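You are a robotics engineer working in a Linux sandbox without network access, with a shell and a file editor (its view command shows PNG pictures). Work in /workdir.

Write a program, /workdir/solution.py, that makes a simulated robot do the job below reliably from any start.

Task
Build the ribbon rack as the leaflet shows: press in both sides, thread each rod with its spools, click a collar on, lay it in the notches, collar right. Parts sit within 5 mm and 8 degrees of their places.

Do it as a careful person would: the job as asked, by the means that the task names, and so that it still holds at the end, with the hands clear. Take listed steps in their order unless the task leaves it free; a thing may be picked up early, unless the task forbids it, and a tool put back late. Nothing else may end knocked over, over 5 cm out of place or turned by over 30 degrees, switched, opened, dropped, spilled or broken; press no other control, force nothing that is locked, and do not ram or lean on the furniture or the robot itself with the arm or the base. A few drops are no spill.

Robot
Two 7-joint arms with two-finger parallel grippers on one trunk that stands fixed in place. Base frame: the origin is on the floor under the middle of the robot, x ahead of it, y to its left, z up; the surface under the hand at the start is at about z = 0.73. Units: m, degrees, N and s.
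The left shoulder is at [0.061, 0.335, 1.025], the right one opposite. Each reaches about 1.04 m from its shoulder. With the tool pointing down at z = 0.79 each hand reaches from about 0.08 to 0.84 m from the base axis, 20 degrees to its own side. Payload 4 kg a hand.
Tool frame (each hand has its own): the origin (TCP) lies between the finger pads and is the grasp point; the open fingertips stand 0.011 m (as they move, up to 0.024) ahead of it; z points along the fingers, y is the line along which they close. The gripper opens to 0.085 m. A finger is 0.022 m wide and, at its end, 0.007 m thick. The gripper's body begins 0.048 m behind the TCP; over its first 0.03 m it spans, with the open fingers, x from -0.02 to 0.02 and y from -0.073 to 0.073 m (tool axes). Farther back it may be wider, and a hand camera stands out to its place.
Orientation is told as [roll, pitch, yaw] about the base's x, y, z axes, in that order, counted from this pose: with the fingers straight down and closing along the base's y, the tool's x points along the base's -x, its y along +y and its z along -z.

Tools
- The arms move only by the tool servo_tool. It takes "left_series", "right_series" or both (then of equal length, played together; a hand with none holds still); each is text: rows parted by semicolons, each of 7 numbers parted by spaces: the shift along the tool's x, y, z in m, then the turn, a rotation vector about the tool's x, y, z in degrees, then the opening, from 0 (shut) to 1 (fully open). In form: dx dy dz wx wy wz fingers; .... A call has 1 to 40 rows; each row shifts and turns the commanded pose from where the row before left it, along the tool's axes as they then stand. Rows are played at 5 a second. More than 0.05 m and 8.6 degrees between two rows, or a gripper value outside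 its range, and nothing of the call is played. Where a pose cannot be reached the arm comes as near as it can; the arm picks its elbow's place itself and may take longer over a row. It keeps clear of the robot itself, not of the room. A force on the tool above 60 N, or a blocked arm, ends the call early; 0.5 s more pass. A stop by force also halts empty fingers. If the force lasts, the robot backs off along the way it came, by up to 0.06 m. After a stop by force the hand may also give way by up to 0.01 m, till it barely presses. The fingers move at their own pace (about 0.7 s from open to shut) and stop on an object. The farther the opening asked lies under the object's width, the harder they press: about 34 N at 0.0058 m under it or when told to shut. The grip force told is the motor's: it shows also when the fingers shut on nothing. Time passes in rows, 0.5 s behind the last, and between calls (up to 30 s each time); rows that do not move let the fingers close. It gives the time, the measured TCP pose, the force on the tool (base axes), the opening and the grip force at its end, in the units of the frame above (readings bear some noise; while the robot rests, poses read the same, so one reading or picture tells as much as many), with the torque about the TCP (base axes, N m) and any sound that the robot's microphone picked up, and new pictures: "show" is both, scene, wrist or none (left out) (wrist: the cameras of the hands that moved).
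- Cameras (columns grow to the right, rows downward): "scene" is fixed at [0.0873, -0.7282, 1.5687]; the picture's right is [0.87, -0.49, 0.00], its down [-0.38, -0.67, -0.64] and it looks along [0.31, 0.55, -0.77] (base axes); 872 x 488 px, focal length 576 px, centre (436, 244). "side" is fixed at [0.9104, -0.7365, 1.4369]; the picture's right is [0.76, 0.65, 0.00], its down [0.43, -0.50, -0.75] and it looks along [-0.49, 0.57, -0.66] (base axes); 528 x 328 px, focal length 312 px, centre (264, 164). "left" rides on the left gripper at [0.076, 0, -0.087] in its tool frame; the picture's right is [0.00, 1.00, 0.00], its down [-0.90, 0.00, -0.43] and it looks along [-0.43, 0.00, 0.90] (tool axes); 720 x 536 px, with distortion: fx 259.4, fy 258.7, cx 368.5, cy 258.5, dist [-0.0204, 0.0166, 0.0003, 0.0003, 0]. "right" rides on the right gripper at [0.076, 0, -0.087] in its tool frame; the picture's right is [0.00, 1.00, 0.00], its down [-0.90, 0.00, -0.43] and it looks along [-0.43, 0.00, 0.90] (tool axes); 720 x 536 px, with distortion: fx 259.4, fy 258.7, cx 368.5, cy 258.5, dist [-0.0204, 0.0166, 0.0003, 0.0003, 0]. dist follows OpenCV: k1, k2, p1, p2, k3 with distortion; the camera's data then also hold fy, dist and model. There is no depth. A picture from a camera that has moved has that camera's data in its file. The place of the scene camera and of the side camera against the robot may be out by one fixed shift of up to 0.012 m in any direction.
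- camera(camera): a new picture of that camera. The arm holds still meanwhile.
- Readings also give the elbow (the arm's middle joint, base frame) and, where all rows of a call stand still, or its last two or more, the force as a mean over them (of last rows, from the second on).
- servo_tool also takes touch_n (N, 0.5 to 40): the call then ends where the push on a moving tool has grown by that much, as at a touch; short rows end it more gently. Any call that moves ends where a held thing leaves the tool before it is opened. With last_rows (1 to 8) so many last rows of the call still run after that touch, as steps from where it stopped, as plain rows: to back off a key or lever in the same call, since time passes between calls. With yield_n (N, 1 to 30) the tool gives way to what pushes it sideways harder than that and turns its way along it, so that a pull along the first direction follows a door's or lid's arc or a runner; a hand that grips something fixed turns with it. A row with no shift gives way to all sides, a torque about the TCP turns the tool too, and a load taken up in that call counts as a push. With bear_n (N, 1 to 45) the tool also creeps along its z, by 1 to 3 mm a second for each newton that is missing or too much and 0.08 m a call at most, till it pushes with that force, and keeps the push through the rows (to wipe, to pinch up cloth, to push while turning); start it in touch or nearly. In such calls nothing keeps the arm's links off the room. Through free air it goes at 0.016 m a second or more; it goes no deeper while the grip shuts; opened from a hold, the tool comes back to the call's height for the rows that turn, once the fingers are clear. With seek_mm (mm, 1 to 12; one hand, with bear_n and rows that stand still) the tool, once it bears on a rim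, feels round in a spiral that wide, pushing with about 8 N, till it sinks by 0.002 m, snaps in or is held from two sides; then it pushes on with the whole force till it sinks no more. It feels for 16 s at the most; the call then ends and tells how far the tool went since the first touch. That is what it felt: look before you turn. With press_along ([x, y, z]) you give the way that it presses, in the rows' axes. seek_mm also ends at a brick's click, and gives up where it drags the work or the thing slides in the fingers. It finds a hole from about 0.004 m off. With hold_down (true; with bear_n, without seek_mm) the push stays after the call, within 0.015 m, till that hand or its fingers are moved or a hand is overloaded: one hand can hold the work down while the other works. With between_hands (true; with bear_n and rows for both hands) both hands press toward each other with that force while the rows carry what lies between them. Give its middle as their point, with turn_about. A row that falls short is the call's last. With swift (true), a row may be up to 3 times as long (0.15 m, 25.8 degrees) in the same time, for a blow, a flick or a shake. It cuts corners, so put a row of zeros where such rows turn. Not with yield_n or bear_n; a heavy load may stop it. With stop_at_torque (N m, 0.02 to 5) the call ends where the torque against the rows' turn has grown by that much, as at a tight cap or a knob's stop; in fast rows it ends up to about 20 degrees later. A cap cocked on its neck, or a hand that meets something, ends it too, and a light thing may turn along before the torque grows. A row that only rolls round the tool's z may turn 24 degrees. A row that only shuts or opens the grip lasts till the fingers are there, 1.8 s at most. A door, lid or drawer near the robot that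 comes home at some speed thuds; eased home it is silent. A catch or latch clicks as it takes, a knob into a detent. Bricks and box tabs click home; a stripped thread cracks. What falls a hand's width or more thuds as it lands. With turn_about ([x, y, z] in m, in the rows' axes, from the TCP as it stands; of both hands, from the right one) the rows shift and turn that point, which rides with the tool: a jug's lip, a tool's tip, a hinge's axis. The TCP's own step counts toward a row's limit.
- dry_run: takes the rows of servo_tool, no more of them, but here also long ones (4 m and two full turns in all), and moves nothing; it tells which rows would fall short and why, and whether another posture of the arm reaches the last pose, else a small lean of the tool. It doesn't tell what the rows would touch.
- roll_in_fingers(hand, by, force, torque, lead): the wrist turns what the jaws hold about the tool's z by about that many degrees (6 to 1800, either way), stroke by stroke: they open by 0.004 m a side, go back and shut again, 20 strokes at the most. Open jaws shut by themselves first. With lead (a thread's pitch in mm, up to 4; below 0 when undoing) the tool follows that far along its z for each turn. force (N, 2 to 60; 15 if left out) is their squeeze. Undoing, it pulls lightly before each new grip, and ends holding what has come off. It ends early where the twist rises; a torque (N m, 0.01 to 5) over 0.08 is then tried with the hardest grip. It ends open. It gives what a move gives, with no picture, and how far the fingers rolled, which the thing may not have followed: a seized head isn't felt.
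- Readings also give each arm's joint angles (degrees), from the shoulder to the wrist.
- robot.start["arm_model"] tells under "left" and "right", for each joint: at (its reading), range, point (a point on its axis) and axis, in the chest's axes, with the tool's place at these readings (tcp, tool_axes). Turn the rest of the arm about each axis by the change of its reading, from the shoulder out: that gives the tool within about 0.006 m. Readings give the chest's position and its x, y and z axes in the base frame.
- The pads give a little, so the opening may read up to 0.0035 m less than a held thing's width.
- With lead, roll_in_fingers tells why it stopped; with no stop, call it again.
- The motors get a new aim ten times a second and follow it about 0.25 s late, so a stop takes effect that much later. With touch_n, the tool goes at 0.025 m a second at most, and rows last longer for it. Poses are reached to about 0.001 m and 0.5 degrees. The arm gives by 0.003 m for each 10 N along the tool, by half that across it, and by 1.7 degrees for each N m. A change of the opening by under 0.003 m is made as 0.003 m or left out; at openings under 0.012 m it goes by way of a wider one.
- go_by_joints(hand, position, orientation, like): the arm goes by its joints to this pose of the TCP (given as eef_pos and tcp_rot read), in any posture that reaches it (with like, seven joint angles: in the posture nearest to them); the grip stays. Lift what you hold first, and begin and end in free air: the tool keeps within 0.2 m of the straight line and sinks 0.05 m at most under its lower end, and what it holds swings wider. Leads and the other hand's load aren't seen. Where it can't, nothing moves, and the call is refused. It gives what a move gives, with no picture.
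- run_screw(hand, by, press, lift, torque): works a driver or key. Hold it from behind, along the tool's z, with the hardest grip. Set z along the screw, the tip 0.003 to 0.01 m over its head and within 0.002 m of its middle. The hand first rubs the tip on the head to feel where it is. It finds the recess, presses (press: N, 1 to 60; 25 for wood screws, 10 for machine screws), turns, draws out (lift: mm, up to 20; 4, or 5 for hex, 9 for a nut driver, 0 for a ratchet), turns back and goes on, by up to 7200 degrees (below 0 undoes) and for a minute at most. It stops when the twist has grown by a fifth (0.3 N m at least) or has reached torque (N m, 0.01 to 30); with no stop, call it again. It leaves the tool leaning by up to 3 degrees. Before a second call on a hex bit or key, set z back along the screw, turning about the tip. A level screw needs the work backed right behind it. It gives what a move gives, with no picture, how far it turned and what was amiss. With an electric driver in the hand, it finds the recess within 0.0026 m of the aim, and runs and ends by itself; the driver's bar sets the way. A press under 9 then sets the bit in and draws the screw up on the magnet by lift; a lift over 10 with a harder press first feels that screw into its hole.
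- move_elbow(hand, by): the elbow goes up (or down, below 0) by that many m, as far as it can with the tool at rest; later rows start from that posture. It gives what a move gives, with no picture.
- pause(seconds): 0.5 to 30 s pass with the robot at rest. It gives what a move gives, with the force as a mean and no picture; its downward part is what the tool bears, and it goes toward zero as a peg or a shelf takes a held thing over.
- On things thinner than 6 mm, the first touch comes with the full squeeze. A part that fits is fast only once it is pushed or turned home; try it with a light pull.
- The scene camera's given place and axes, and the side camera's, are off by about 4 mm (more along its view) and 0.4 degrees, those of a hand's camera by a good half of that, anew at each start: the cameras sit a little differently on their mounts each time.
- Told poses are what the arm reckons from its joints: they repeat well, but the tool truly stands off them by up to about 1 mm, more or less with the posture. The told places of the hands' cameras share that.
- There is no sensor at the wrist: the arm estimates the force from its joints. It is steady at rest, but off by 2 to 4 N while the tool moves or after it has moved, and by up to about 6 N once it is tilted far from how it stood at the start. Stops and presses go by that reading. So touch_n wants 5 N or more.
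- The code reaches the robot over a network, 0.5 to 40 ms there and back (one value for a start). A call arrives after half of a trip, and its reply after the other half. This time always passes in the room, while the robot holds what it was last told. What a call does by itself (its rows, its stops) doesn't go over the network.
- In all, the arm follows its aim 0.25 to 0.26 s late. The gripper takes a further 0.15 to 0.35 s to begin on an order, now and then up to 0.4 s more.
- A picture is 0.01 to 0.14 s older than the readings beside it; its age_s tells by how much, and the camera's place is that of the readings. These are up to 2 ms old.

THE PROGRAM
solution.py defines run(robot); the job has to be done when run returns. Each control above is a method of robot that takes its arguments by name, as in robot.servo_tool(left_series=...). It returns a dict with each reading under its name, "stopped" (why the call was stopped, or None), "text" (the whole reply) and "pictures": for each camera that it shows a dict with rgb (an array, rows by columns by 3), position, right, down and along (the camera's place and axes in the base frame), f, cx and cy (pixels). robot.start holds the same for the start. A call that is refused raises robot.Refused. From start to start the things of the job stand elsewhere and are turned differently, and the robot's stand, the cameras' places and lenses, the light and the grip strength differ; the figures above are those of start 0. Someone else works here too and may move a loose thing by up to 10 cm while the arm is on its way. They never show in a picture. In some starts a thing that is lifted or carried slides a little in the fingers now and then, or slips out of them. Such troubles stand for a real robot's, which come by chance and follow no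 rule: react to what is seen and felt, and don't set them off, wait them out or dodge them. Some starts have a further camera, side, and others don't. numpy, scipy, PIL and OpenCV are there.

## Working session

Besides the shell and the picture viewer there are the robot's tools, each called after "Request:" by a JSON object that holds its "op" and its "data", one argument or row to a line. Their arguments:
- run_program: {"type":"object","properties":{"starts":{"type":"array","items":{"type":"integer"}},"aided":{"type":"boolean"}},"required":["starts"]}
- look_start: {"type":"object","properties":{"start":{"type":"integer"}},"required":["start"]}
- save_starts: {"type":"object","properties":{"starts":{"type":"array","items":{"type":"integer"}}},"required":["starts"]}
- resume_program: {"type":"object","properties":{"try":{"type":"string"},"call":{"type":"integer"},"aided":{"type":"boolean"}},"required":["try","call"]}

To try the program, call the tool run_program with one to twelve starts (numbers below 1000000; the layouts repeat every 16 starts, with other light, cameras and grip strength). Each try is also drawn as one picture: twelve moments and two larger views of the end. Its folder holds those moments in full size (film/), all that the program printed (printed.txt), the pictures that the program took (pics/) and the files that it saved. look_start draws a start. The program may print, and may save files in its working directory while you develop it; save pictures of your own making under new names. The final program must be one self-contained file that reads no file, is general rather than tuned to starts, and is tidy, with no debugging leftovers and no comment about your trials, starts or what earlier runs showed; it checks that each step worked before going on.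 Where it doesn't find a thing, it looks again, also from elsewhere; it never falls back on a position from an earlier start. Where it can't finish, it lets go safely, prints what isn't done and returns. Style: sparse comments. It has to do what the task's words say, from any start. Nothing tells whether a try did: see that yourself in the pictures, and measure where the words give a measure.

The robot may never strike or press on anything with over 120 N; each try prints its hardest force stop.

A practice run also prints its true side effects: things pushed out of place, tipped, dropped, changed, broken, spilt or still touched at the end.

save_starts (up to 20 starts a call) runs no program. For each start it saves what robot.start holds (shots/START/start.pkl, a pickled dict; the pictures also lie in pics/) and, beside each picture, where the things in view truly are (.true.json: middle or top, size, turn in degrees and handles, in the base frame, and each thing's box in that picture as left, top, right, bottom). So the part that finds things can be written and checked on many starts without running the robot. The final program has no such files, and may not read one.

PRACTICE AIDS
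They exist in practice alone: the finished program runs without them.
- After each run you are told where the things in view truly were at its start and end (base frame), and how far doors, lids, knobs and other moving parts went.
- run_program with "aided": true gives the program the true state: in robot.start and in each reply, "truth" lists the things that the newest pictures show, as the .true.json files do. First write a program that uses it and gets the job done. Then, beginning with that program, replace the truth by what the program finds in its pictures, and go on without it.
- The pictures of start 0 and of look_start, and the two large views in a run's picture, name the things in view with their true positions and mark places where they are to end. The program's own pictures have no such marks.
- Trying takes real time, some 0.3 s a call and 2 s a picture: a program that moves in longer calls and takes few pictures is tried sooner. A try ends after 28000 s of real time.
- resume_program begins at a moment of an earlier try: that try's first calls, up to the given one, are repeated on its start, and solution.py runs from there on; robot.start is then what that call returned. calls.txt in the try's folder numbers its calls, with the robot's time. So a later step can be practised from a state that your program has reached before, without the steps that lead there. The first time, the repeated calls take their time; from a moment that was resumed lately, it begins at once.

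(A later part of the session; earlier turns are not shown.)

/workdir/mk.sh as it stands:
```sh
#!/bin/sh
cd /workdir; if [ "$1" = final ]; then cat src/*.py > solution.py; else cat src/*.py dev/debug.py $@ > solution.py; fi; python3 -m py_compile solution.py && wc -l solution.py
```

```bash
cd /workdir && sed -n 1,300p src/60_job.py
```

```text
# ---------------------------------------------------------------- looking, taking and placing

CLEAR_HEIGHT = 1.03

# Where the cameras go and what they look at, in mm from the foot of the base.
LEAFLET_VIEW = (-20, -90, 330), (160, -110, 30)
VIEWS = {"right": [((70, -260, 330), (-10, -300, 0)), ((-150, -230, 330), (-20, -220, 0)),
                   ((-190, 60, 300), (0, 130, 20)), ((30, -20, 320), (0, 160, 20))],
         "left": [((-170, 220, 310), (0, 200, 20)), ((-40, 390, 320), (0, 330, 0)), ((10, 340, 310), (0, 120, 20)),
                  ((130, 170, 350), (20, 160, 20))]}
ROUND_VIEWS = [(-120, 0, 270), (-40, 90, 280), (0, 0, 290), (80, 0, 300), (-40, -90, 280)]


class Hands:
    def __init__(self, robot):
        self.robot, self.scene = robot, Scene()
        self.arms = {name: Arm(robot, name) for name in ("left", "right")}
        self.active = self.aimed = self.handled = None
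        self.random = np.random.default_rng(0)

    @property
    def holder(self):
        return next((arm for arm in self.arms.values() if arm.held), None)

    def obstacles(self, *but):
        if not self.scene.kit:
            return [box((200, 1200), (-1000, 1000), (700, 900))]
        return self.scene.surroundings(*but)

    def check(self, arm, stopped=None):
        """Raises if the load is gone or the move was stopped."""
        if arm.held and arm.gap < arm.width - 6 * MM:
            part, arm.held = arm.held, None
            part.pose = arm.pose @ arm.hold
            part.lose()
            raise Trouble(f"the {part} slipped out of the fingers")
        if arm.held:
            arm.held.pose = arm.pose @ arm.hold
        if stopped:
            raise Trouble(f"the {arm.name} arm was stopped")

    def park(self, arm):
        aside = np.copysign(0.3, arm.shoulder[1])
        self.go(arm, Pose(arm.shoulder + [0.4, aside, -0.02], leaning(180, 5)), arm.opening)

    def travel(self, arm, goal, opening=None):
        for other in self.arms.values():
            if other is not arm and self.active is not arm:
                self.park(other)
        self.active = arm
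        self.go(arm, goal, opening or arm.opening)

    def go(self, arm, goal, opening):
        if arm.is_contorted or not self.follow_route(arm, goal, opening):
            self.unwind(arm, goal)
            self.follow_route(arm, goal, opening)
        if norm(arm.pose.p - goal.p) > 0.01:
            raise OutOfReach(f"the {arm.name} arm fell short")

    def follow_route(self, arm, goal, opening):
        """Goes by the first route that the arm can keep to. Returns whether there is one."""
        beads = arm.beads() if arm.held else arm.beads(opening)
        obstacles = self.obstacles(arm.held) + self.scene.uncharted()
        for bulge in (0, 0.6, 1.1):
            path = route(arm, goal, bulge, beads, obstacles)
            if opening != arm.opening and path[0].p[2] > arm.pose.p[2] + 5 * MM:
                self.check(arm, arm.move(path[0]))
            arm.opening = opening
            if arm.reaches(path):
                self.check(arm, arm.move(*path, speed=0.1 if arm.held else 0.2))
                return True
        return False

    def unwind(self, arm, goal):
        """Rises clear of the kit and swings into the plain posture, over the goal if it can."""
        raised = lambda pose: arm.drawn_in(pose.shifted(max(CLEAR_HEIGHT - pose.p[2], 0) * UP))
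        self.check(arm, arm.move(arm.pose.shifted(0.03 * UP), raised(arm.pose), speed=0.1))
        ahead = Pose([*arm.shoulder[:2] + 0.45 * unit(arm.pose.p - arm.shoulder)[:2], CLEAR_HEIGHT], leaning(180, 0))
        for pose in (raised(goal), arm.pose, ahead, ahead @ spun(UP, 90), ahead @ spun(UP, -90)):
            if arm.pose.p[2] > CLEAR_HEIGHT - 0.08 and arm.strain([pose])[0] < 1 and not arm.swing_to(pose):
                break
        self.check(arm)

    def shoot(self, arm):
        shot = Shot(self.robot.camera(camera=arm.name)["pictures"][arm.name], arm)
        arm.bias += arm.pose.twist_to(shot.tool)
        return shot

    def view(self, arm, eye, target, stray=0.0):
        eye = eye + stray * self.random.uniform(-1, 1, 3) * [1, 1, 0.4]
        with contextlib.suppress(OutOfReach):
            self.travel(arm, viewpoint(arm, eye, target, self.obstacles()), FULL_GAP)
        return self.shoot(arm)

    def tour(self, stray):
        arms = sorted(self.arms.values(), key=lambda arm: arm is not self.active)
        return [self.view(arm, *self.scene.kit @ mm(*view), stray) for arm in arms for view in VIEWS[arm.name]]

    def look_round(self, place, stray):
        """Pictures of a place on the mat from above and from four sides."""
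        place = self.scene.kit.local(place) * [1, 1, 0] + stray * self.random.uniform(-1, 1, 3) * [1, 1, 0]
        arm = self.arms["left" if (self.scene.kit @ place)[1] > 0 else "right"]
        return [self.view(arm, *self.scene.kit @ (place + mm(eye, (0, 0, 20))), stray / 3) for eye in ROUND_VIEWS]

    def confirm(self, arm, part, slide):
        """Measures the part from where the hand is. Raises if it is in view but not there."""
        support = self.scene.fit(part, [self.shoot(arm)], slide)
        if support is not None and support < part.sure:
            raise Trouble(f"the {part} is not where it should be")

    def plan(self, part, goals):
        plans = [plan_grasp(self.scene, arm, part, goals) for arm in self.arms.values()]
        return cheapest(plan._replace(cost=plan.cost + 0.15 * (plan.arm is not self.active)) for plan in plans)

    def plan_from(self, part, pose, goals):
        true_pose, part.pose = part.pose, pose
        plan = self.plan(part, goals)
        part.pose = true_pose
        return plan

    def plan_carry(self, part, goals):
        """A plan to the goals or, if they are awkward to reach from here, to a spot from which they are not."""
        plan = self.plan(part, goals)._replace(direct=True)
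        if plan.cost > (4.2 if not isinstance(part, Rod) else 6 if part.fastened else 2.8):
            spots = free_spots(self.scene, part, 30 if isinstance(part, Side) else 6)
            spots = [(cost + self.plan_from(part, pose, goals).cost / 2, pose) for cost, pose in spots]
            plan = cheapest([plan, self.plan(part, spots)])
        in_the_way = self.scene.is_on_base(part) and not isinstance(part, Rod)
        return plan._replace(cost=plan.cost + 1.5 * self.scene.is_pinned(part) - 5 * in_the_way)

    def take(self, plan):
        """Picks the part up and lifts it clear. Returns the arm that holds it."""
        arm, part, tool, width, opening = plan.arm, plan.part, plan.tool, plan.width, plan.opening
        if not arm:
            raise Trouble("there is no room to take the next part")
        self.aimed, grasp = tool, part.pose.local(tool.p)
        self.travel(arm, tool.shifted(0.06 * way_in(tool)), max(opening, 0.05))
        self.confirm(arm, part, 6 * MM)
        tool = Pose([*(part.pose @ grasp)[:2], tool.p[2]], tool.R)
        arm.opening = opening
        self.check(arm, arm.move(*(tool.shifted(back * way_in(tool)) for back in (0.06, 0.03)), speed=0.05))
        if arm.move(tool, speed=0.025, touch_n=9) and norm(arm.pose.p - tool.p) < 3 * MM:
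            arm.shift(2.5 * MM * UP)
        if norm(arm.pose.p - tool.p) < 5 * MM:
            arm.set_fingers(tight_gap(width))
        if not width - 4 * MM < arm.gap < width + 2.5 * MM:
            arm.set_fingers(opening)
            arm.shift(0.06 * way_in(tool))
            raise Trouble(f"the {part} was missed")
        arm.held, arm.width, self.handled = part, width, part
        arm.hold = arm.pose.inv @ part.pose
        if isinstance(part, Ring) and arm.hold.axis[2] > 0:
            arm.hold = arm.hold @ spun(AHEAD, 180)
        arm.hold = centred(part, arm.hold, grasp)
        self.check(arm, arm.move(*way_out(arm, self.scene.obstacles(part), 0.05), speed=0.06))
        return arm

    def push_free(self, parts):
        """Pushes one of these parts to where it can be taken, if there is such a place."""
        options = [(*plan_push(self.scene, arm, part, slide), arm, part, slide)
                   for part in parts for slide in slides(self.scene, part) for arm in self.arms.values()]
        for cost, tool, arm, part, slide in sorted(options, key=lambda option: option[0] - 10 * norm(option[-1])):
            there = part.pose.shifted(slide)
            if cost < np.inf and self.plan_from(part, there, [(0, there)]).arm:
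                self.aimed = tool
                self.travel(arm, tool.shifted(0.05 * UP), MM)
                if not arm.move(tool, speed=0.025, touch_n=8):
                    arm.shift(slide, speed=0.025, touch_n=12)
                    part.pose = part.pose.shifted(arm.pose.p - tool.p)
                arm.move(arm.pose.shifted(-0.05 * slide), arm.pose.shifted(0.05 * UP - 0.05 * slide), speed=0.05)
                raise Trouble(f"the {part} had to be pushed free")

    def fetch(self, parts, goals):
        """Returns the arm that holds one of these parts, taking the handiest if none does.
        `goals` gives for a part the places, as (cost, pose), that it is to be brought to."""
        if self.holder and self.holder.held not in parts:
            self.put_away(self.holder)
            raise Trouble("the hand was not free")
        if self.holder:
            return self.holder
        plan = cheapest(self.plan_carry(part, goals(part)) for part in parts)
        if not plan.arm:
            self.push_free(parts)
            near = [ring for ring in self.scene.rings
                    if any(0 < norm(ring.centre - part.centre) < 0.1 for part in parts)]
            plan = cheapest(self.plan(ring, free_spots(self.scene, ring, 6)) for ring in near)
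        if not plan.direct:
            self.put(self.take(plan), [(0, plan.goal)])
            plan = cheapest(self.plan(part, goals(part)) for part in ([plan.part] if plan.part in parts else parts))
        return self.take(plan)

    def measure(self, arm, target):
        """Finds afresh how the load sits in the fingers, and where its target stands."""
        shot, part, fits, usual = self.shoot(arm), arm.held, [], 0
        slips = {Rod: mm(0, -11, 11, -22, 22, -33, 33), Side: mm(0, -6, -12, -19)}.get(type(part), [0])
        for pitch, slip, slide in [(0, 0, 3), *itertools.product((0, -15, 15, -35, 35), slips, [16])]:
            part.pose = shot.tool @ PADS @ spun(LEFT, pitch) @ PADS.inv @ arm.hold.advanced(slip)
            guess = Guess(part, (4, 0.5, 4), (0.3, 4, 0.3), shot.tool.R, (shot.tool @ PADS).p)
            [support], [count] = adjust([guess], [shot], self.scene.parts, slide * MM, (5, 3, 2, 1.5))
            usual = usual or max(count, 1)
            doubt = 0.004 * slide + 0.001 * abs(pitch) + abs(slip) + 0.05 * self.scene.miscoloured(part, [shot])
            fits.append((support * min(count / usual, 1) ** 0.5 - doubt, part.pose))
        support, part.pose = max(fits, key=lambda fit: fit[0])
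        if support > 0.3:
            arm.hold = shot.tool.inv @ part.pose
        self.check(arm)
        if support <= 0.3:
            raise Trouble(f"the {part} cannot be made out in the fingers")
        support = self.scene.fit(target, [shot], 3 * MM) if target else None
        if support is not None and support < 0.35 and not isinstance(target, Block):
            raise Trouble(f"the {target} is not where it should be")

    def aim(self, arm, goal):
        """The nearest tool pose that has the load at the goal."""
        now = arm.pose @ arm.hold
        return Pose(goal.p, goal.R if isinstance(arm.held, Side) else swing(now.axis, goal.axis) @ now.R) @ arm.hold.inv

    def bring(self, arm, goals, hover, target=None):
        """Brings the load to `hover` from one of its goals and lines it up. Returns the tool pose for letting go."""
        part = arm.held
        for _ in range(4):
            _, tool, chosen = plan_release(self.scene, arm, part, arm.pose, arm.hold, arm.width, goals(part))
            if not tool:
                raise Trouble(f"there is no way to put the {part} in its place")
            self.aimed, over = tool, tool.shifted(hover(tool))
            if norm(arm.pose.twist_to(over) * [1, 1, 1, 0.1, 0.1, 0.1]) > 0.03:
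                self.travel(arm, over)
            else:
                self.check(arm, arm.move(over, speed=0.1))
            self.measure(arm, target)
            better = self.aim(arm, goals(part)[chosen][1])
            if norm(tool.twist_to(better) * [1, 1, 1, 0.1, 0.1, 0.1]) < 5 * MM:
                return better
        raise Trouble(f"the {part} could not be lined up")

    def lower(self, arm, tool, entry, slack):
        """Sinks the load to the tool pose, slowly where it enters, and feels round if it lands over `slack` too high.
        A landing well below another one counts as entered, since the load may have slid in the fingers."""
        across, depth = unit(tool.R[:, 1] * [1, 1, 0]), min(entry, 18 * MM)
        cells = sorted(itertools.product(range(-4, 5), range(-2, 3)), key=lambda cell: norm(vec(0.55, 1) * cell))
        cells = cells[:11 if isinstance(arm.held, Rod) else 23]
        misses, landings = list(1.4 * MM * np.array(cells) @ [np.cross(across, UP), across]), []
        start = entry + 5 * MM
        for miss in misses:
            over = lambda height: tool.shifted(miss + height * UP)
            height = arm.pose.p[2] - tool.p[2]
            self.check(arm, arm.move(over(height), over(min(height, start)), speed=0.06))
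            if not arm.move(over(max(min(height, start) - 11 * MM, 0)), speed=0.012, touch_n=6):
                arm.shift((tool.p[2] - arm.pose.p[2]) * UP, speed=0.025, touch_n=8)
            self.check(arm)
            landings.append(arm.pose.p[2] - tool.p[2])
            if landings[-1] < slack or entry < 0.03 and landings[-1] < max(landings) - 0.7 * depth:
                return
            if entry < 0.03 and min(landings) < landings[-1] - 0.7 * depth:
                misses.insert(len(landings), misses[np.argmin(landings)])
            start = max(start, landings[-1] + 5 * MM)
            self.check(arm, arm.shift((depth + 3 * MM) * UP))
        raise Trouble(f"the {arm.held} does not go in")

    def press(self, arm, travel):
        """Pushes straight down till something snaps home or bears the full push, then takes the push off."""
        rest, floor = arm.force, arm.pose.p[2] - travel
        arm.heard, home = "", False
        for _ in range(45):
            push = arm.force - rest
            home = "snap" in arm.heard or push[2] > 51
            if home or arm.pose.p[2] < floor:
                break
            if arm.shift(-2.5 * MM * UP):
                break
        for _ in range(6):
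            push = arm.force - rest
            if push[2] < 4:
                break
            arm.shift(0.45 * MM * push[2] * UP)
        return home or "snap" in arm.heard

    def push_home(self, part, top, gap):
        """Presses on that point of the part with the fingertips. Returns whether it went home."""
        options = []
        for arm, tilt in itertools.product(self.arms.values(), (0, 10, 20, 30)):
            lowest = Pose(vec(5 * MM * (tilt > 0), 0, -fingertip(gap)))
            tools = [Pose(top, leaning(azimuth, tilt)) @ lowest for azimuth in range(0, 360, 10)]
            costs = rate(self.scene, arm, tools, [gap], self.scene.obstacles(part), 0.04)
            costs += tilt / 50 + 0.5 * (arm is not self.active) + arm.effort(arm.pose, tools)
            options.append((costs.min(), arm, tools[costs.argmin()]))
        cost, arm, tool = min(options, key=lambda option: option[0])
        if cost == np.inf:
            raise Trouble(f"the {part} is out of reach")
        self.aimed = tool
        self.travel(arm, tool.shifted(0.035 * UP), max(gap, MM))
        arm.move(tool.shifted(6 * MM * UP), speed=0.025, touch_n=8)
        home = self.press(arm, arm.pose.p[2] - tool.p[2] + 5 * MM) and arm.pose.p[2] - tool.p[2] < 5 * MM
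        self.check(arm, arm.shift(0.04 * UP))
        return home

    def choke_up(self, arm, by):
        """Rests the load on what is under it and takes it that much lower down."""
```

```bash
cd /workdir && sed -n 300,567p src/60_job.py; cat dev/debug.py dev/resume.py dev/inject.py dev/off.py dev/sum.sh
```

```text
        """Rests the load on what is under it and takes it that much lower down."""
        arm.shift(-0.025 * UP, speed=0.012, touch_n=6)
        resting = arm.pose @ arm.hold
        arm.set_fingers(arm.width + PLAY)
        arm.shift(-by * UP, speed=0.025, touch_n=8)
        arm.set_fingers(tight_gap(arm.width))
        arm.hold = arm.pose.inv @ resting
        self.check(arm, arm.shift(0.015 * UP))

    def let_go(self, arm, pose, rise=0.05):
        part, arm.held = arm.held, None
        arm.set_fingers(slack_gap(part, arm.width))
        part.lose()
        part.pose = pose
        self.check(arm, arm.shift(rise * way_in(arm.pose)))

    def put(self, arm, spots):
        """Sets the load down at one of the spots."""
        part = arm.held
        self.lower(arm, self.bring(arm, lambda _: spots, lambda tool: 0.018 * UP), 0, 0.02)
        self.let_go(arm, min((spot for _, spot in spots), key=lambda spot: norm(spot.p - part.pose.p)))
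        self.confirm(arm, part, 4 * MM)

    def insert(self, arm, holder):
        """Stands the load in a block or between rails."""
        part, depth, surveyed = arm.held, holder.DEPTH * MM, holder.pose
        try:
            tool = self.bring(arm, lambda _: [(0, holder.seat)], lambda tool: (depth + 0.018) * UP, holder)
        finally:
            holder.pose = surveyed
        self.lower(arm, tool, depth, 0.6 * depth)
        self.let_go(arm, holder.seat)
        self.confirm(arm, part, 4 * MM)

    def put_away(self, arm):
        """Frees the hand: stands its load in a holder, or else lays it on the mat."""
        part = arm.held
        for holder in sorted(self.scene.free_holders(part), key=lambda holder: norm(holder.pose.p - arm.pose.p))[:1]:
            with contextlib.suppress(Trouble):
                self.insert(arm, holder)
        if arm.held:
            with contextlib.suppress(Trouble):
                spots = itertools.product(mm(0, 6, 15, 30), free_spots(self.scene, part, 4))
                self.put(arm, [(cost + 150 * lift, spot.shifted(lift * UP)) for lift, (cost, spot) in spots])
        if arm.held:
            self.set_down(arm)

    def set_down(self, arm):
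        """Lowers the load, however it hangs, onto a free spot away from the table's edge."""
        part, kit, options = arm.held, self.scene.kit, []
        hand = Pose(arm.pose.p - part.centre + 0.1 * UP, arm.pose.R)
        for (cost, spot), yaw in itertools.product(free_spots(self.scene, part, 16), range(-90, 91, 30)):
            place = Pose(spot @ part.CENTRE, about(UP, yaw))
            cost += 20 * max(-0.06 - kit.local(place.p)[0], 0) + 5 * max(arm.strain([place @ hand])[0], 0.6)
            options.append((cost + abs(yaw) / 100, place @ hand))
        for _, tool in sorted(options, key=lambda option: option[0])[:6]:
            if arm.held:
                with contextlib.suppress(Trouble):
                    self.travel(arm, tool)
                    break
        if arm.held:
            arm.shift((kit.p[2] + 0.02 - arm.pose.p[2]) * UP, speed=0.025, touch_n=6)
            self.let_go(arm, None)


# ---------------------------------------------------------------- the job

class Builder(Hands):
    def __init__(self, robot):
        super().__init__(robot)
        self.doubtful, self.checked, self.setbacks = False, False, 0

    @property
    def stray(self):
        """How far to move off the usual viewpoints."""
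        return 0.025 * min(self.setbacks, 3)

    def survey(self):
        self.scene = scene = Scene()
        right, arms = self.arms["right"], list(self.arms.values())
        first = self.view(right, vec(0.55, -0.08, 1.16), vec(0.58, -0.08, 0.75), self.stray)
        calibrate_on_pads(right, [first])
        scene.anchor([first])
        leaflet = self.view(right, *scene.kit @ mm(*LEAFLET_VIEW), self.stray)
        shots = [first, leaflet] + self.tour(self.stray)
        for arm in arms:
            calibrate_on_pads(arm, [shot for shot in shots if shot.arm is arm])
        scene.calibrate(shots, arms, 15 * MM)
        scene.lay_out()
        scene.read_leaflet(leaflet)
        scene.search(shots)
        scene.calibrate(shots, arms)

    def look_again(self):
        scene, shots = self.scene, self.tour(self.stray)
        scene.review(shots)
        scene.search(shots)
        for part in scene.missing[:3]:
            if not part.pose:
                shots = self.look_round(scene.kit.p if part.last_seen is None else part.last_seen, self.stray)
                for shot in shots:
                    scene.register(shot)
                scene.search(shots)
        if scene.missing:
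            raise Trouble("not found: " + ", ".join(map(str, scene.missing)))

    def stand(self, parts):
        """Stands one of these rods or sides in a holder."""
        free = self.scene.free_holders
        goals = lambda part: [(norm(holder.pose.p - part.centre), holder.seat) for holder in free(part)]
        arm = self.fetch(parts, goals)
        chosen = plan_release(self.scene, arm, arm.held, arm.pose, arm.hold, arm.width, goals(arm.held))[2]
        if chosen is None:
            raise Trouble(f"there is no way to stand the {arm.held} up")
        self.insert(arm, free(arm.held)[chosen])

    def press_side(self, place):
        base = self.scene.base
        goals = lambda _: [(0, base.seat(place))]
        arm = self.fetch(self.scene.sides, goals)
        hover = lambda _: 0.024 * UP - 0.35 * Base.SEATS[place].p * LEFT
        tool = self.bring(arm, goals, hover, base)
        slid = arm.hold.inv.p[2] - 76 * MM
        if slid > 15 * MM:
            self.choke_up(arm, slid)
            tool = self.bring(arm, goals, hover, base)
        self.lower(arm, tool, 10 * MM, 5 * MM)
        side, home = arm.held, self.press(arm, 6 * MM)
        self.let_go(arm, base.seat(place))
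        if not home:
            self.confirm(arm, side, 3 * MM)
            if not self.push_home(side, side.pose @ Side.PUSH_POINT, 0):
                raise Trouble("the side does not snap in")
        self.scene.sides.remove(side)
        base.filled.append(place)
        self.confirm(self.active, base, 3 * MM)

    def thread(self, rod):
        scene, index = self.scene, len(rod.rings)
        rod.pose = scene.block_of(rod).seat
        rings = [ring for ring in scene.rings if ring.colour == scene.rows[rod.row][index]]
        is_spool = isinstance(rings[0], Spool)
        lifts = mm(4, 12, 22, 35) if is_spool else mm(3, 12)
        goals = lambda ring: [(40 * lift, rod.ring_pose(index, ring).advanced(lift)) for lift in lifts]
        arm = self.fetch(rings, goals)
        ring = arm.held
        entry = lambda tool: rod.tip[2] + ring.HEIGHT / 2 * MM - (tool @ arm.hold).p[2]
        aside = lambda tool: -(ring.RADIUS + 30) * MM * unit(tool.R[:, 0] * [1, 1, 0])
        tool = self.bring(arm, goals, lambda tool: (entry(tool) + 0.012) * UP + aside(tool), rod)
        self.lower(arm, tool, entry(tool), 8 * MM if is_spool else entry(tool) - 5 * MM)
        scene.rings.remove(ring)
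        rod.rings.append(ring)
        self.let_go(arm, None, rod.tip[2] + 0.035 - arm.pose.p[2])
        self.confirm(arm, rod, 3 * MM)

    def click_collar(self, rod):
        """Presses the collar home with a fingertip on each side of the rod."""
        rod.fastened = self.push_home(rod, rod.pose @ mm(0, 0, rod.level(len(rod.rings))), 15 * MM)
        if not rod.fastened:
            raise Trouble("the collar does not click on")

    def lay(self, rod):
        """Lowers the rod into its notches; where the fingers lack room, it sinks the last bit by itself."""
        base = self.scene.base
        goals = lambda _: [(60 * lift, base.notches(rod.row).shifted(lift * UP)) for lift in mm(0, 4, 8, 12)]
        arm = self.fetch([rod], goals)
        entry = lambda tool: base.notches(rod.row).p[2] + 18 * MM - (tool @ arm.hold).p[2]
        tool = self.bring(arm, goals, lambda tool: (entry(tool) + 0.017) * UP, base)
        self.lower(arm, tool, entry(tool), 0.6 * entry(tool))
        self.let_go(arm, base.notches(rod.row))
        self.confirm(arm, rod, 4 * MM)

    def inspect(self):
        """Looks the finished rack over."""
        scene, rack = self.scene, self.scene.base.pose
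        shots = [self.view(self.active, rack @ mm(*eye), rack @ mm(0, 0, 50), self.stray)
                 for eye in ((-130, -90, 270), (-130, 90, 270), (20, 0, 310))]
        scene.review(shots)
        if scene.missing or not all(scene.is_laid(rod) and scene.shows_colours(rod, shots) for rod in scene.rods):
            raise Trouble("the rack does not look as it should")
        self.checked = True

    def left_to_do(self):
        scene = self.scene
        tasks = [f"press in the {place} side" for place in Base.SEATS if place not in scene.base.filled]
        for row, name in enumerate(("back", "middle", "front")):
            rod = next((rod for rod in scene.rods if rod.row == row), Rod())
            tasks += [f"thread the {name} rod"] * (len(rod.rings) < 4) + ["click its collar on"] * (not rod.fastened)
            tasks += [f"lay the {name} rod in its notches"] * (not scene.is_laid(rod))
        return tasks or ["look the rack over"]

    def backlog(self):
        scene = self.scene
        standing = sum(bool(scene.block_of(rod)) for rod in scene.rods)
        return len(self.left_to_do()) + len(scene.rings) - standing / 4 if scene.rows else np.inf

    def listen(self):
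        """A pop tells that the collar of the rod last in hand has come loose."""
        for arm in self.arms.values():
            if "pop" in arm.heard and isinstance(self.handled, Rod):
                self.handled.fastened = False
            arm.heard = ""

    def step(self):
        """Does the next thing that the state of the kit asks for."""
        scene, load = self.scene, self.holder and self.holder.held
        self.listen()
        if not scene.rows:
            return self.survey()
        if not load and (self.doubtful or scene.missing):
            self.doubtful = False
            return self.look_again()
        loose = [rod for rod in scene.rods if not rod.fastened and not scene.block_of(rod)]
        loose += [side for side in scene.sides if not side.upright or side is load and self.holder.width > 20 * MM]
        if loose:
            return self.put_away(self.holder) if load else self.stand(loose)
        for place in Base.SEATS:
            if place not in scene.base.filled:
                return self.press_side(place)
        for row in range(3):
            rod = min(scene.rods, key=lambda rod: (rod.row != row, rod.row is not None, rod.pose.p[0]))
            rod.row = row
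            if len(rod.rings) < len(scene.rows[row]):
                return self.thread(rod)
            if not rod.fastened:
                return self.click_collar(rod)
            if not scene.is_laid(rod) or load is rod:
                return self.lay(rod)
        return self.inspect()

    def work(self):
        """Returns why the job was given up, or None once it is done."""
        least, failed_holding = np.inf, False
        for _ in range(150):
            try:
                if failed_holding and self.setbacks > 1:
                    self.put_away(self.holder)
                self.step()
                failed_holding = False
            except Exception as trouble:
                self.doubtful, failed_holding = True, bool(self.holder)
                self.setbacks += 1
                if self.aimed:
                    self.active.shunned.append(self.aimed)
                    self.aimed = None
                if self.setbacks > 9:
                    return str(trouble)
            if self.checked:
                return None
            if self.backlog() < least:
                least, self.setbacks = self.backlog(), 0
        return "there is no headway"

    def withdraw(self):
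        for arm in self.arms.values():
            with contextlib.suppress(Trouble, self.robot.Refused):
                if arm.held:
                    self.put_away(arm)
            with contextlib.suppress(Trouble, self.robot.Refused):
                self.park(arm)


def run(robot):
    builder = Builder(robot)
    reason = builder.work()
    builder.withdraw()
    if not builder.checked:
        print(f"Given up ({reason}). Still to do: {', '.join(builder.left_to_do())}.")


# ---- development logging
import pickle, time, traceback, copy
np.set_printoptions(precision=1, suppress=True, linewidth=200)
_LOG = open("log.txt", "w")
_B = [None]
_N = [0]
def _now():
    return max(a.reading["time_s"] for a in _B[0].arms.values()) if _B[0] else 0
def LOG(*a):
    print("%6.1f" % _now(), *a, file=_LOG, flush=True)
def _kit(p):
    return (_B[0].scene.kit.local(p) * 1e3) if _B[0].scene.kit else p * 1e3
def _att(t):
    back = -t.axis
    return "az%d tilt%d cam%+.1f" % (np.degrees(np.arctan2(back[1], back[0])) % 360, angle(back, UP), t.R[2, 0])
def _wrap(cls, name):
    def deco(f):
        old = getattr(cls, name)
        setattr(cls, name, lambda self, *a, **k: f(old, self, *a, **k))
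    return deco
@_wrap(Hands, "__init__")
def _(old, self, robot):
    old(self, robot); _B[0] = self
    pickle.dump({k: (v if k != "pictures" else {n: {a: b for a, b in p.items() if a != "rgb"} for n, p in v.items()}) for k, v in robot.start.items()}, open("start.pkl", "wb"))
@_wrap(Hands, "shoot")
def _(old, self, arm):
    p = self.robot.camera(camera=arm.name)["pictures"][arm.name]
    s = Shot(p, arm); s.n = _N[0]; _N[0] += 1; arm.bias += arm.pose.twist_to(s.tool)
    pickle.dump(dict(hand=arm.name, pic=p, read={k: v for k, v in arm.reading.items() if k not in ("pictures", "truth")},
                     state=pickle.dumps(_plain((self.scene, arm.held, arm.hold, arm.mount, arm.width)))), open("s%03d.pkl" % s.n, "wb"))
    LOG("  shot", s.n, arm.name, "bias", arm.bias[:3] * 1e3, "j", arm.joints.round())
    return s
def _plain(x, memo=None):
    memo = {} if memo is None else memo
    if isinstance(x, (list, tuple)): return [_plain(v, memo) for v in x]
    if isinstance(x, dict): return {k: _plain(v, memo) for k, v in x.items()}
    if isinstance(x, (Part, Pose, Scene)):
        if id(x) not in memo:
            memo[id(x)] = d = {"__class__": type(x).__name__}
            d.update({k: _plain(v, memo) for k, v in vars(x).items()})
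        return memo[id(x)]
    return x
@_wrap(Arm, "note")
def _(old, self, r):
    out = old(self, r)
    h = [t for t in r["text"].splitlines() if t.startswith("heard")]
    _LAST.append("%s F%s g%.1f" % (_kit(self.pose.p), self.force, self.gap * 1e3))
    if out or h or _VERBOSE[0]: LOG("    ", self.name, _kit(self.pose.p), "F", self.force, "gap %.1f" % (self.gap * 1e3), out or "", *h)
    return out
_VERBOSE = [0]
_REV = [0]
@_wrap(Scene, "review")
def _(old, self, shots):
    k = len(_ADJ); known = [p for p in self.movable if p.pose]; old(self, shots); LOG("  review", *_ADJ[k:], "lost", *[p for p in known if not p.pose])
@_wrap(Arm, "swing_to")
def _(old, self, t):
    LOG("  SWING", self.name, self.joints.round(), self.postures([t])[0].round()); r = old(self, t)
    if r: LOG("  swing:", r[:400])
    return r
@_wrap(Arm, "reaches")
def _(old, self, path):
    robot = self.robot
    class P:
        def dry_run(_, **k):
            r = robot.dry_run(**k)
            if "would fall short" in r["text"]: LOG("  dry:", r["text"][:600].replace("\n", " | "), "of", len(list(k.values())[0].split(";")))
            return r
    self.robot = P()
    try: return old(self, path)
    finally: self.robot = robot
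@_wrap(Scene, "fit")
def _(old, self, part, shots, *a, **k):
    p0 = part.centre; r = old(self, part, shots, *a, **k)
    if len(shots) < 2 or _REV[0]: LOG("  fit", part, _ADJ[-1], "moved", (part.centre - p0) * 1e3, "tilt %.1f" % angle(part.pose.axis, UP))
    return r
@_wrap(Hands, "measure")
def _(old, self, arm, target):
    h0 = arm.hold
    try: return old(self, arm, target)
    finally:
        if arm.held:
            c = h0.local(PADS.p); d = h0.twist_to(arm.hold)
            LOG("  measure", _att(arm.pose), "hold", (arm.hold @ c - PADS.p) * 1e3, np.degrees(d[3:]), "gap %.1f" % (arm.gap * 1e3), "supports", *_ADJ[-7:])
_ADJ = []
_adjust = adjust
def adjust(*a, **k):
    r = _adjust(*a, **k); _ADJ.append("%d/%d" % (r[0][0] * 100, r[1][0])); return r
@_wrap(Hands, "take")
def _(old, self, p):
    if p.arm: LOG("  TAKE", p.part, _kit(p.part.centre), "%.2f" % p.cost, p.arm.name, _att(p.tool), "in part", p.part.pose.local(p.tool.p) * 1e3, "open %d" % (p.opening * 1e3))
    try: return old(self, p)
    except Trouble:
        if p.arm: LOG("  take failed:", _LAST[-6:])
        raise
_LAST = []
@_wrap(Scene, "search")
def _(old, self, shots):
    before = self.missing; old(self, shots)
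    if len(before) < 10: LOG("  search", *["%s %s" % (p, p.pose and (_kit(p.centre), p.pose.axis.round(2))) for p in before])
    else: LOG("  search missing", *self.missing, "| rods", *[(_kit(p.pose.p), _kit(p.tip)) for p in self.rods if p.pose])
for _name in ("lower", "press"):
    @_wrap(Hands, _name)
    def _(old, self, arm, *a, _name=_name, **k):
        _VERBOSE[0] = 1
        try: r = old(self, arm, *a, **k)
        finally: _VERBOSE[0] = 0
        LOG("  " + _name, r); return r
for _name in [n for n, f in vars(Builder).items() if callable(f) and n not in ("__init__", "step", "left_to_do", "work", "backlog", "listen")] + ["put_away"]:
    @_wrap(Builder, _name)
    def _(old, self, *a, _name=_name, **k):
        LOG(_name.upper(), *[x if not isinstance(x, list) else len(x) for x in a])
        try: return old(self, *a, **k)
        except (Trouble, self.robot.Refused) as e: LOG("TROUBLE", _name, e); _TR.append("%d:%s" % (_now(), e)); raise
_TR = []
@_wrap(Builder, "step")
def _(old, self):
    try: return old(self)
    except Trouble: raise
    except Exception as e: LOG("BUG", traceback.format_exc()); _TR.append("BUG %r" % e); raise
_run = run
def run(robot):
    try: _run(robot)
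    except Exception: LOG(traceback.format_exc()); print(traceback.format_exc()[-400:])
    print("OK" if _B[0].checked else "FAIL", _TR)
    LOG("END", [str(p) for p in _B[0].scene.missing], "cpu %.0f" % time.process_time())
"""usage: resume.py RUN N  -> builds solution.py that goes on from picture N of that run"""
import sys, pickle, base64, subprocess, os
run, n = sys.argv[1], int(sys.argv[2]); d = '/workdir/runs/' + run
shots = [pickle.load(open(d + '/s%03d.pkl' % i, 'rb')) for i in range(n + 1)]
last = {s['hand']: s['state'] for s in shots}
st = pickle.load(open(d + '/start.pkl', 'rb'))
blob = base64.b64encode(pickle.dumps((last, shots[-1]['hand'], st))).decode()
cams = [l for l in open(d + '/calls.txt') if 'camera' in l]
open('/workdir/dev/_res.py', 'w').write('''
import base64
def _rebuild(x, memo):
    if isinstance(x, list): return [_rebuild(v, memo) for v in x]
    if isinstance(x, dict) and "__class__" in x:
        if id(x) not in memo:
            memo[id(x)] = o = object.__new__(globals()[x["__class__"]])
            o.__dict__.update({k: _rebuild(v, memo) for k, v in x.items() if k != "__class__"})
        return memo[id(x)]
    if isinstance(x, dict): return {k: _rebuild(v, memo) for k, v in x.items()}
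    return x
_init0 = Builder.__init__
def _init(self, robot):
    last, hand, st = pickle.loads(base64.b64decode("%s"))
    now = robot.start; robot.start = st; _init0(self, robot); robot.start = now
    r = robot.pause(seconds=0.5)
    for h, a in self.arms.items():
        W, held, hold, a.mount, width = _rebuild(pickle.loads(last[h]), {}); a.reading = r; a.opening = min(a.gap, FULL_GAP)
        if h == hand:
            self.scene, self.active = W, a
            if not hasattr(W, 'rails'): W.rails = [Rails(W.kit @ Pose(mm(3.75, y, 9))) for y in (-125, -175)]
            if held: a.held, a.hold, a.width, a.opening = held, hold, width, tight_gap(width)
Builder.__init__ = _init
''' % blob)
subprocess.run(['/workdir/mk.sh', 'dev/_res.py'] + sys.argv[3:]); print('call', cams[n - len(shots) + (len(shots))].split()[0])
"""usage: inject.py START 'LAID,ROW_STATE' [extra.py] : survey afresh in a part-built kit.
state: list per row of (number of rings, fastened)"""
import sys, pickle, base64, subprocess
st = pickle.load(open('/workdir/shots/%s/start.pkl' % sys.argv[1], 'rb'))
st = {k: (v if k != "pictures" else {n: {a: b for a, b in p.items() if a != "rgb"} for n, p in v.items()}) for k, v in st.items() if k != "truth"}
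open('/workdir/dev/_res.py', 'w').write('''
import base64
_init0 = Builder.__init__
def _init(self, robot):
    now = robot.start; robot.start = pickle.loads(base64.b64decode("%s")); _init0(self, robot); robot.start = now
    r = robot.pause(seconds=0.5)
    for a in self.arms.values():
        a.reading = r; a.opening = min(a.gap, FULL_GAP)
Builder.__init__ = _init
_sinit = Scene.__init__
def _si(self):
    _sinit(self); self.sides = []; self.base.filled = ["left", "right"]
Scene.__init__ = _si
_rl = Scene.read_leaflet
def _r(self, shot):
    _rl(self, shot)
    for row, (n, fast) in enumerate(%s):
        rod = self.rods[row]; rod.row = row; rod.fastened = fast
        for c in self.rows[row][:n]:
            ring = next(r for r in self.rings if r.colour == c); self.rings.remove(ring); rod.rings.append(ring)
Scene.read_leaflet = _r
''' % (base64.b64encode(pickle.dumps(st)).decode(), sys.argv[2]))
subprocess.run(['/workdir/mk.sh', 'dev/_res.py'] + sys.argv[3:])
import sys,glob,time,pickle; sys.path.insert(0,'/workdir')
from lib0 import tile,save
for _f in sorted(glob.glob('/workdir/src/*.py')): exec(compile(open(_f).read(),_f,'exec'))
np.set_printoptions(precision=2,suppress=True,linewidth=170)
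SURV=sorted(glob.glob('/workdir/runs/00[89]_start*/survey.pkl'),key=lambda f:int(f.split('start')[1].split('/')[0])%16)
def survey(i):
    D=pickle.load(open(SURV[i],'rb'))
    class R: start=dict(D['start'],pictures={})
    from lib0 import load
    n=int(SURV[i].split('start')[1].split('/')[0]); R.start['pictures']=load(n)['pictures']
    A={h:Arm(R,h) for h in('left','right')}; S=[]
    for s in D['shots']:
        A[s['hand']].reading=s['read']; S.append(Shot(s['pic'],A[s['hand']]))
    b=np.array([t for t in D['truth'] if 'side' in t['name']][0]['centre'])+[-.004,.125,0]; b[2]=.757
    return A,S,D['truth'],b
def draw(shot,parts,scenery=None,k=2,crop=None):
    im=cv2.resize(np.clip(shot.image,0,255).astype(np.uint8),None,fx=k,fy=k,interpolation=cv2.INTER_CUBIC)
    for p in parts:
        P,uv,n=shot.trace(p,[s for q in (scenery or parts) if q is not p for s in q.solids])
        for u in uv: cv2.circle(im,tuple(np.round((u+.5)*k-.5).astype(int)),0 if k<2 else 1,(0,255,255),-1)
    if crop is not None:
        c,r=crop; u=((shot.project(np.array(c))+.5)*k).astype(int); im=cv2.copyMakeBorder(im,2000,2000,2000,2000,0); u=np.clip(u,-1000,2500)+2000
        im=im[u[1]-r:u[1]+r,u[0]-r:u[0]+r]
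    return im
def _rebuild(x, memo):
    if isinstance(x, list): return [_rebuild(v, memo) for v in x]
    if isinstance(x, dict) and "__class__" in x:
        if id(x) not in memo:
            memo[id(x)] = o = object.__new__(globals()[x["__class__"]])
            o.__dict__.update({k: _rebuild(v, memo) for k, v in x.items() if k != "__class__"})
        return memo[id(x)]
    if isinstance(x, dict): return {k: _rebuild(v, memo) for k, v in x.items()}
    return x
_ARMS = {}
def shot_of(run, n):
    """(shot, scene) as they were when picture n of that run was taken"""
    run = sorted(glob.glob('/workdir/runs/%s' % run))[-1]
    if run not in _ARMS:
        st = pickle.load(open(run + '/start.pkl', 'rb'))
        class R: start = st
        _ARMS[run] = {h: Arm(R, h) for h in ('left', 'right')}
    s = pickle.load(open(run + '/s%03d.pkl' % n, 'rb')); a = _ARMS[run][s['hand']]; a.reading = s['read']
    W, a.held, a.hold, a.mount, a.width = _rebuild(pickle.loads(s['state']), {})
    W.__dict__.setdefault("rails", [Rails(W.kit @ Pose(mm(3.75, y, 9))) for y in (-125, -175)] if W.kit else [])
    shot = Shot(s['pic'], a); a.bias = np.zeros(6); a.bias = a.pose.twist_to(shot.tool)
    return shot, W
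def show(run, ns, name='v/x.png', k=2, r=None, cols=2, raw=False, gain=1.0):
    ims = []
    for n in ns:
        s, W = shot_of(run, n); s.image = s.image * gain
        if s.arm.held: s.arm.held.pose = s.tool @ s.arm.hold
        crop = (s.tool.advanced(0.02).p, r) if r else None
        if raw: ims.append(draw(s, [], k=k, crop=crop))
        ims.append(draw(s, W.parts, k=k, crop=crop))
    save('/workdir/' + name, tile(ims, cols))
#!/bin/sh
# short view of a run's log
grep -v "   shot \|    fit \|   fit \|  measure\|^ *[0-9.]*      \|lower None\|press True" /workdir/runs/$1/log.txt | cut -c1-${2:-190}
```

```bash
cd /workdir && ls runs/059_start158 runs/059_start158/pics | head -150 | tr '\n' ' '; cat runs/059_start158/printed.txt; sed -n 225,275p runs/059_start158/calls.txt | cut -c1-200
```

```text
runs/059_start158: calls.txt film film.png pics printed.txt solution.py  runs/059_start158/pics: 000_left.json 000_left.png 000_right.json 000_right.png 000_scene.json 000_scene.png 000_side.json 000_side.png 006_right.json 006_right.png 010_right.json 010_right.png 014_right.json 014_right.png 017_right.json 017_right.png 022_right.json 022_right.png 027_right.json 027_right.png 034_left.json 034_left.png 039_left.json 039_left.png 042_left.json 042_left.png 046_left.json 046_left.png 051_left.json 051_left.png 056_left.json 056_left.png 059_left.json 059_left.png 063_left.json 063_left.png 069_right.json 069_right.png 072_right.json 072_right.png 075_right.json 075_right.png 081_right.json 081_right.png 087_right.json 087_right.png 090_right.json 090_right.png 093_right.json 093_right.png 096_right.json 096_right.png 099_right.json 099_right.png 103_right.json 103_right.png 111_right.json 111_right.png 121_right.json 121_right.png 126_right.json 126_right.png 135_right.json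 135_right.png 141_right.json 141_right.png 146_right.json 146_right.png 153_right.json 153_right.png 155_right.json 155_right.png 167_right.json 167_right.png 172_right.json 172_right.png 182_right.json 182_right.png 186_right.json 186_right.png 190_right.json 190_right.png 195_right.json 195_right.png 200_left.json 200_left.png 205_left.json 205_left.png 208_left.json 208_left.png 211_left.json 211_left.png 217_right.json 217_right.png 220_right.json 220_right.png 223_right.json 223_right.png 226_right.json 226_right.png 230_right.json 230_right.png 233_right.json 233_right.png 241_right.json 241_right.png 243_right.json 243_right.png 249_right.json 249_right.png 252_right.json 252_right.png 260_right.json 260_right.png 262_right.json 262_right.png 271_right.json 271_right.png 275_right.json 275_right.png 283_right.json 283_right.png 289_right.json 289_right.png 293_right.json 293_right.png 296_right.json 296_right.png 299_right.json 299_right.png 303_right.json 303_right.png 309_left.json 309_left.png 313_left.json 313_left.png 316_left.json 316_left.png 319_left.json 319_left.png 323_left.json Given up (there is no room to take the next part). Still to do: thread the back rod, click its collar on, lay the back rod in its notches, thread the middle rod, click its collar on, lay the middle rod in its notches, thread the front rod, click its collar on, lay the front rod in its notches.
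225 469.6 s dry_run
226 471.9 s servo_tool
227 471.9 s camera
228 473.9 s servo_tool
229 473.9 s camera
230 476.3 s servo_tool
231 478.4 s servo_tool
232 479.7 s servo_tool
233 480.9 s servo_tool
234 482.0 s servo_tool
235 483.1 s servo_tool
236 484.6 s servo_tool
237 486.3 s servo_tool
238 486.3 s camera
239 488.2 s servo_tool
240 488.2 s dry_run
241 492.5 s servo_tool
242 492.5 s camera
243 494.5 s servo_tool
244 496.8 s servo_tool
245 498.8 s servo_tool
246 500.9 s servo_tool
247 500.9 s dry_run
248 504.9 s servo_tool
249 504.9 s camera
250 507.4 s servo_tool
251 509.6 s servo_tool
252 515.1 s servo_tool
253 516.6 s servo_tool
254 519.1 s servo_tool
255 519.1 s camera
256 547.8 s dry_run
257 551.5 s servo_tool
258 551.5 s camera
259 551.6 s dry_run
260 554.5 s servo_tool
261 554.6 s camera
262 554.7 s dry_run
263 558.6 s servo_tool
264 558.6 s camera
265 558.7 s dry_run
266 567.2 s servo_tool
267 569.0 s servo_tool
268 569.0 s camera
269 569.1 s dry_run
270 573.4 s servo_tool
271 573.4 s dry_run
272 579.9 s servo_tool
273 580.0 s camera
274 580.1 s dry_run
275 588.6 s servo_tool
```

```bash
cd /workdir && ./mk.sh
```

```text
2383 solution.py
```

Request:
{"op": "run_program", "data": {
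  "starts": [158]
}}

```text
start 158: the program ran to its end; ended at 950 s after 497 calls; force stops 0; side effects: none; picture: runs/063_start158/film.png
truly, at the start (base frame, m): spool rod middle [0.446, -0.081, 0.765], turned -138.0 degrees; red ribbon spool middle [0.464, -0.4, 0.75], turned -90.0 degrees; gold ribbon spool middle [0.461, 0.229, 0.75], turned 10.0 degrees; green ribbon spool middle [0.445, -0.561, 0.75], turned 136.0 degrees; white ribbon spool middle [0.668, 0.126, 0.75], turned -178.0 degrees; spool rod middle [0.469, -0.014, 0.815], turned -91.0 degrees; blue ribbon spool middle [0.369, 0.12, 0.75], turned -90.0 degrees; white ribbon spool middle [0.298, -0.474, 0.75], turned -117.0 degrees; pink ribbon spool middle [0.369, 0.205, 0.75], turned -90.0 degrees; red ribbon spool middle [0.565, 0.28, 0.75], turned -123.0 degrees; spool rod middle [0.475, -0.041, 0.766], turned -40.0 degrees; green ribbon spool middle [0.464, 0.12, 0.75], turned -90.0 degrees; pink ribbon spool middle [0.355, -0.386, 0.75], turned -69.0 degrees; gold ribbon spool middle [0.558, -0.57, 0.75], turned -178.0 degrees; blue ribbon spool middle [0.581, -0.393, 0.75], turned -75.0 degrees; stepped rack side middle [0.479, -0.275, 0.787], turned -90.0 degrees
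truly, at the end (base frame, m): spool rod middle [0.419, -0.149, 0.797], turned 0.0 degrees; red ribbon spool middle [0.419, -0.114, 0.796], turned 0.0 degrees; gold ribbon spool middle [0.419, -0.137, 0.796], turned 0.0 degrees; green ribbon spool middle [0.419, -0.159, 0.796], turned 180.0 degrees; white ribbon spool middle [0.48, -0.137, 0.812], turned -180.0 degrees; spool rod middle [0.48, -0.15, 0.813], turned 0.0 degrees; blue ribbon spool middle [0.542, -0.18, 0.828], turned 0.0 degrees; white ribbon spool middle [0.419, -0.181, 0.796], turned -180.0 degrees; pink ribbon spool middle [0.542, -0.136, 0.828], turned 0.0 degrees; red ribbon spool middle [0.48, -0.182, 0.812], turned 0.0 degrees; spool rod middle [0.542, -0.15, 0.829], turned 0.0 degrees; green ribbon spool middle [0.542, -0.114, 0.828], turned 0.0 degrees; pink ribbon spool middle [0.48, -0.16, 0.812], turned 0.0 degrees; gold ribbon spool middle [0.542, -0.158, 0.828], turned 0.0 degrees; blue ribbon spool middle [0.48, -0.115, 0.812], turned 0.0 degrees; stepped rack side middle [0.48, -0.088, 0.795], turned -90.0 degrees
OK ['510:the pink spool is not where it should be']
```

Request:
{"op": "save_starts", "data": {
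  "starts": [158]
}}

```text
shots/158: start.pkl, pics/000_scene.true.json, pics/000_right.true.json, pics/000_left.true.json, pics/000_side.true.json
```

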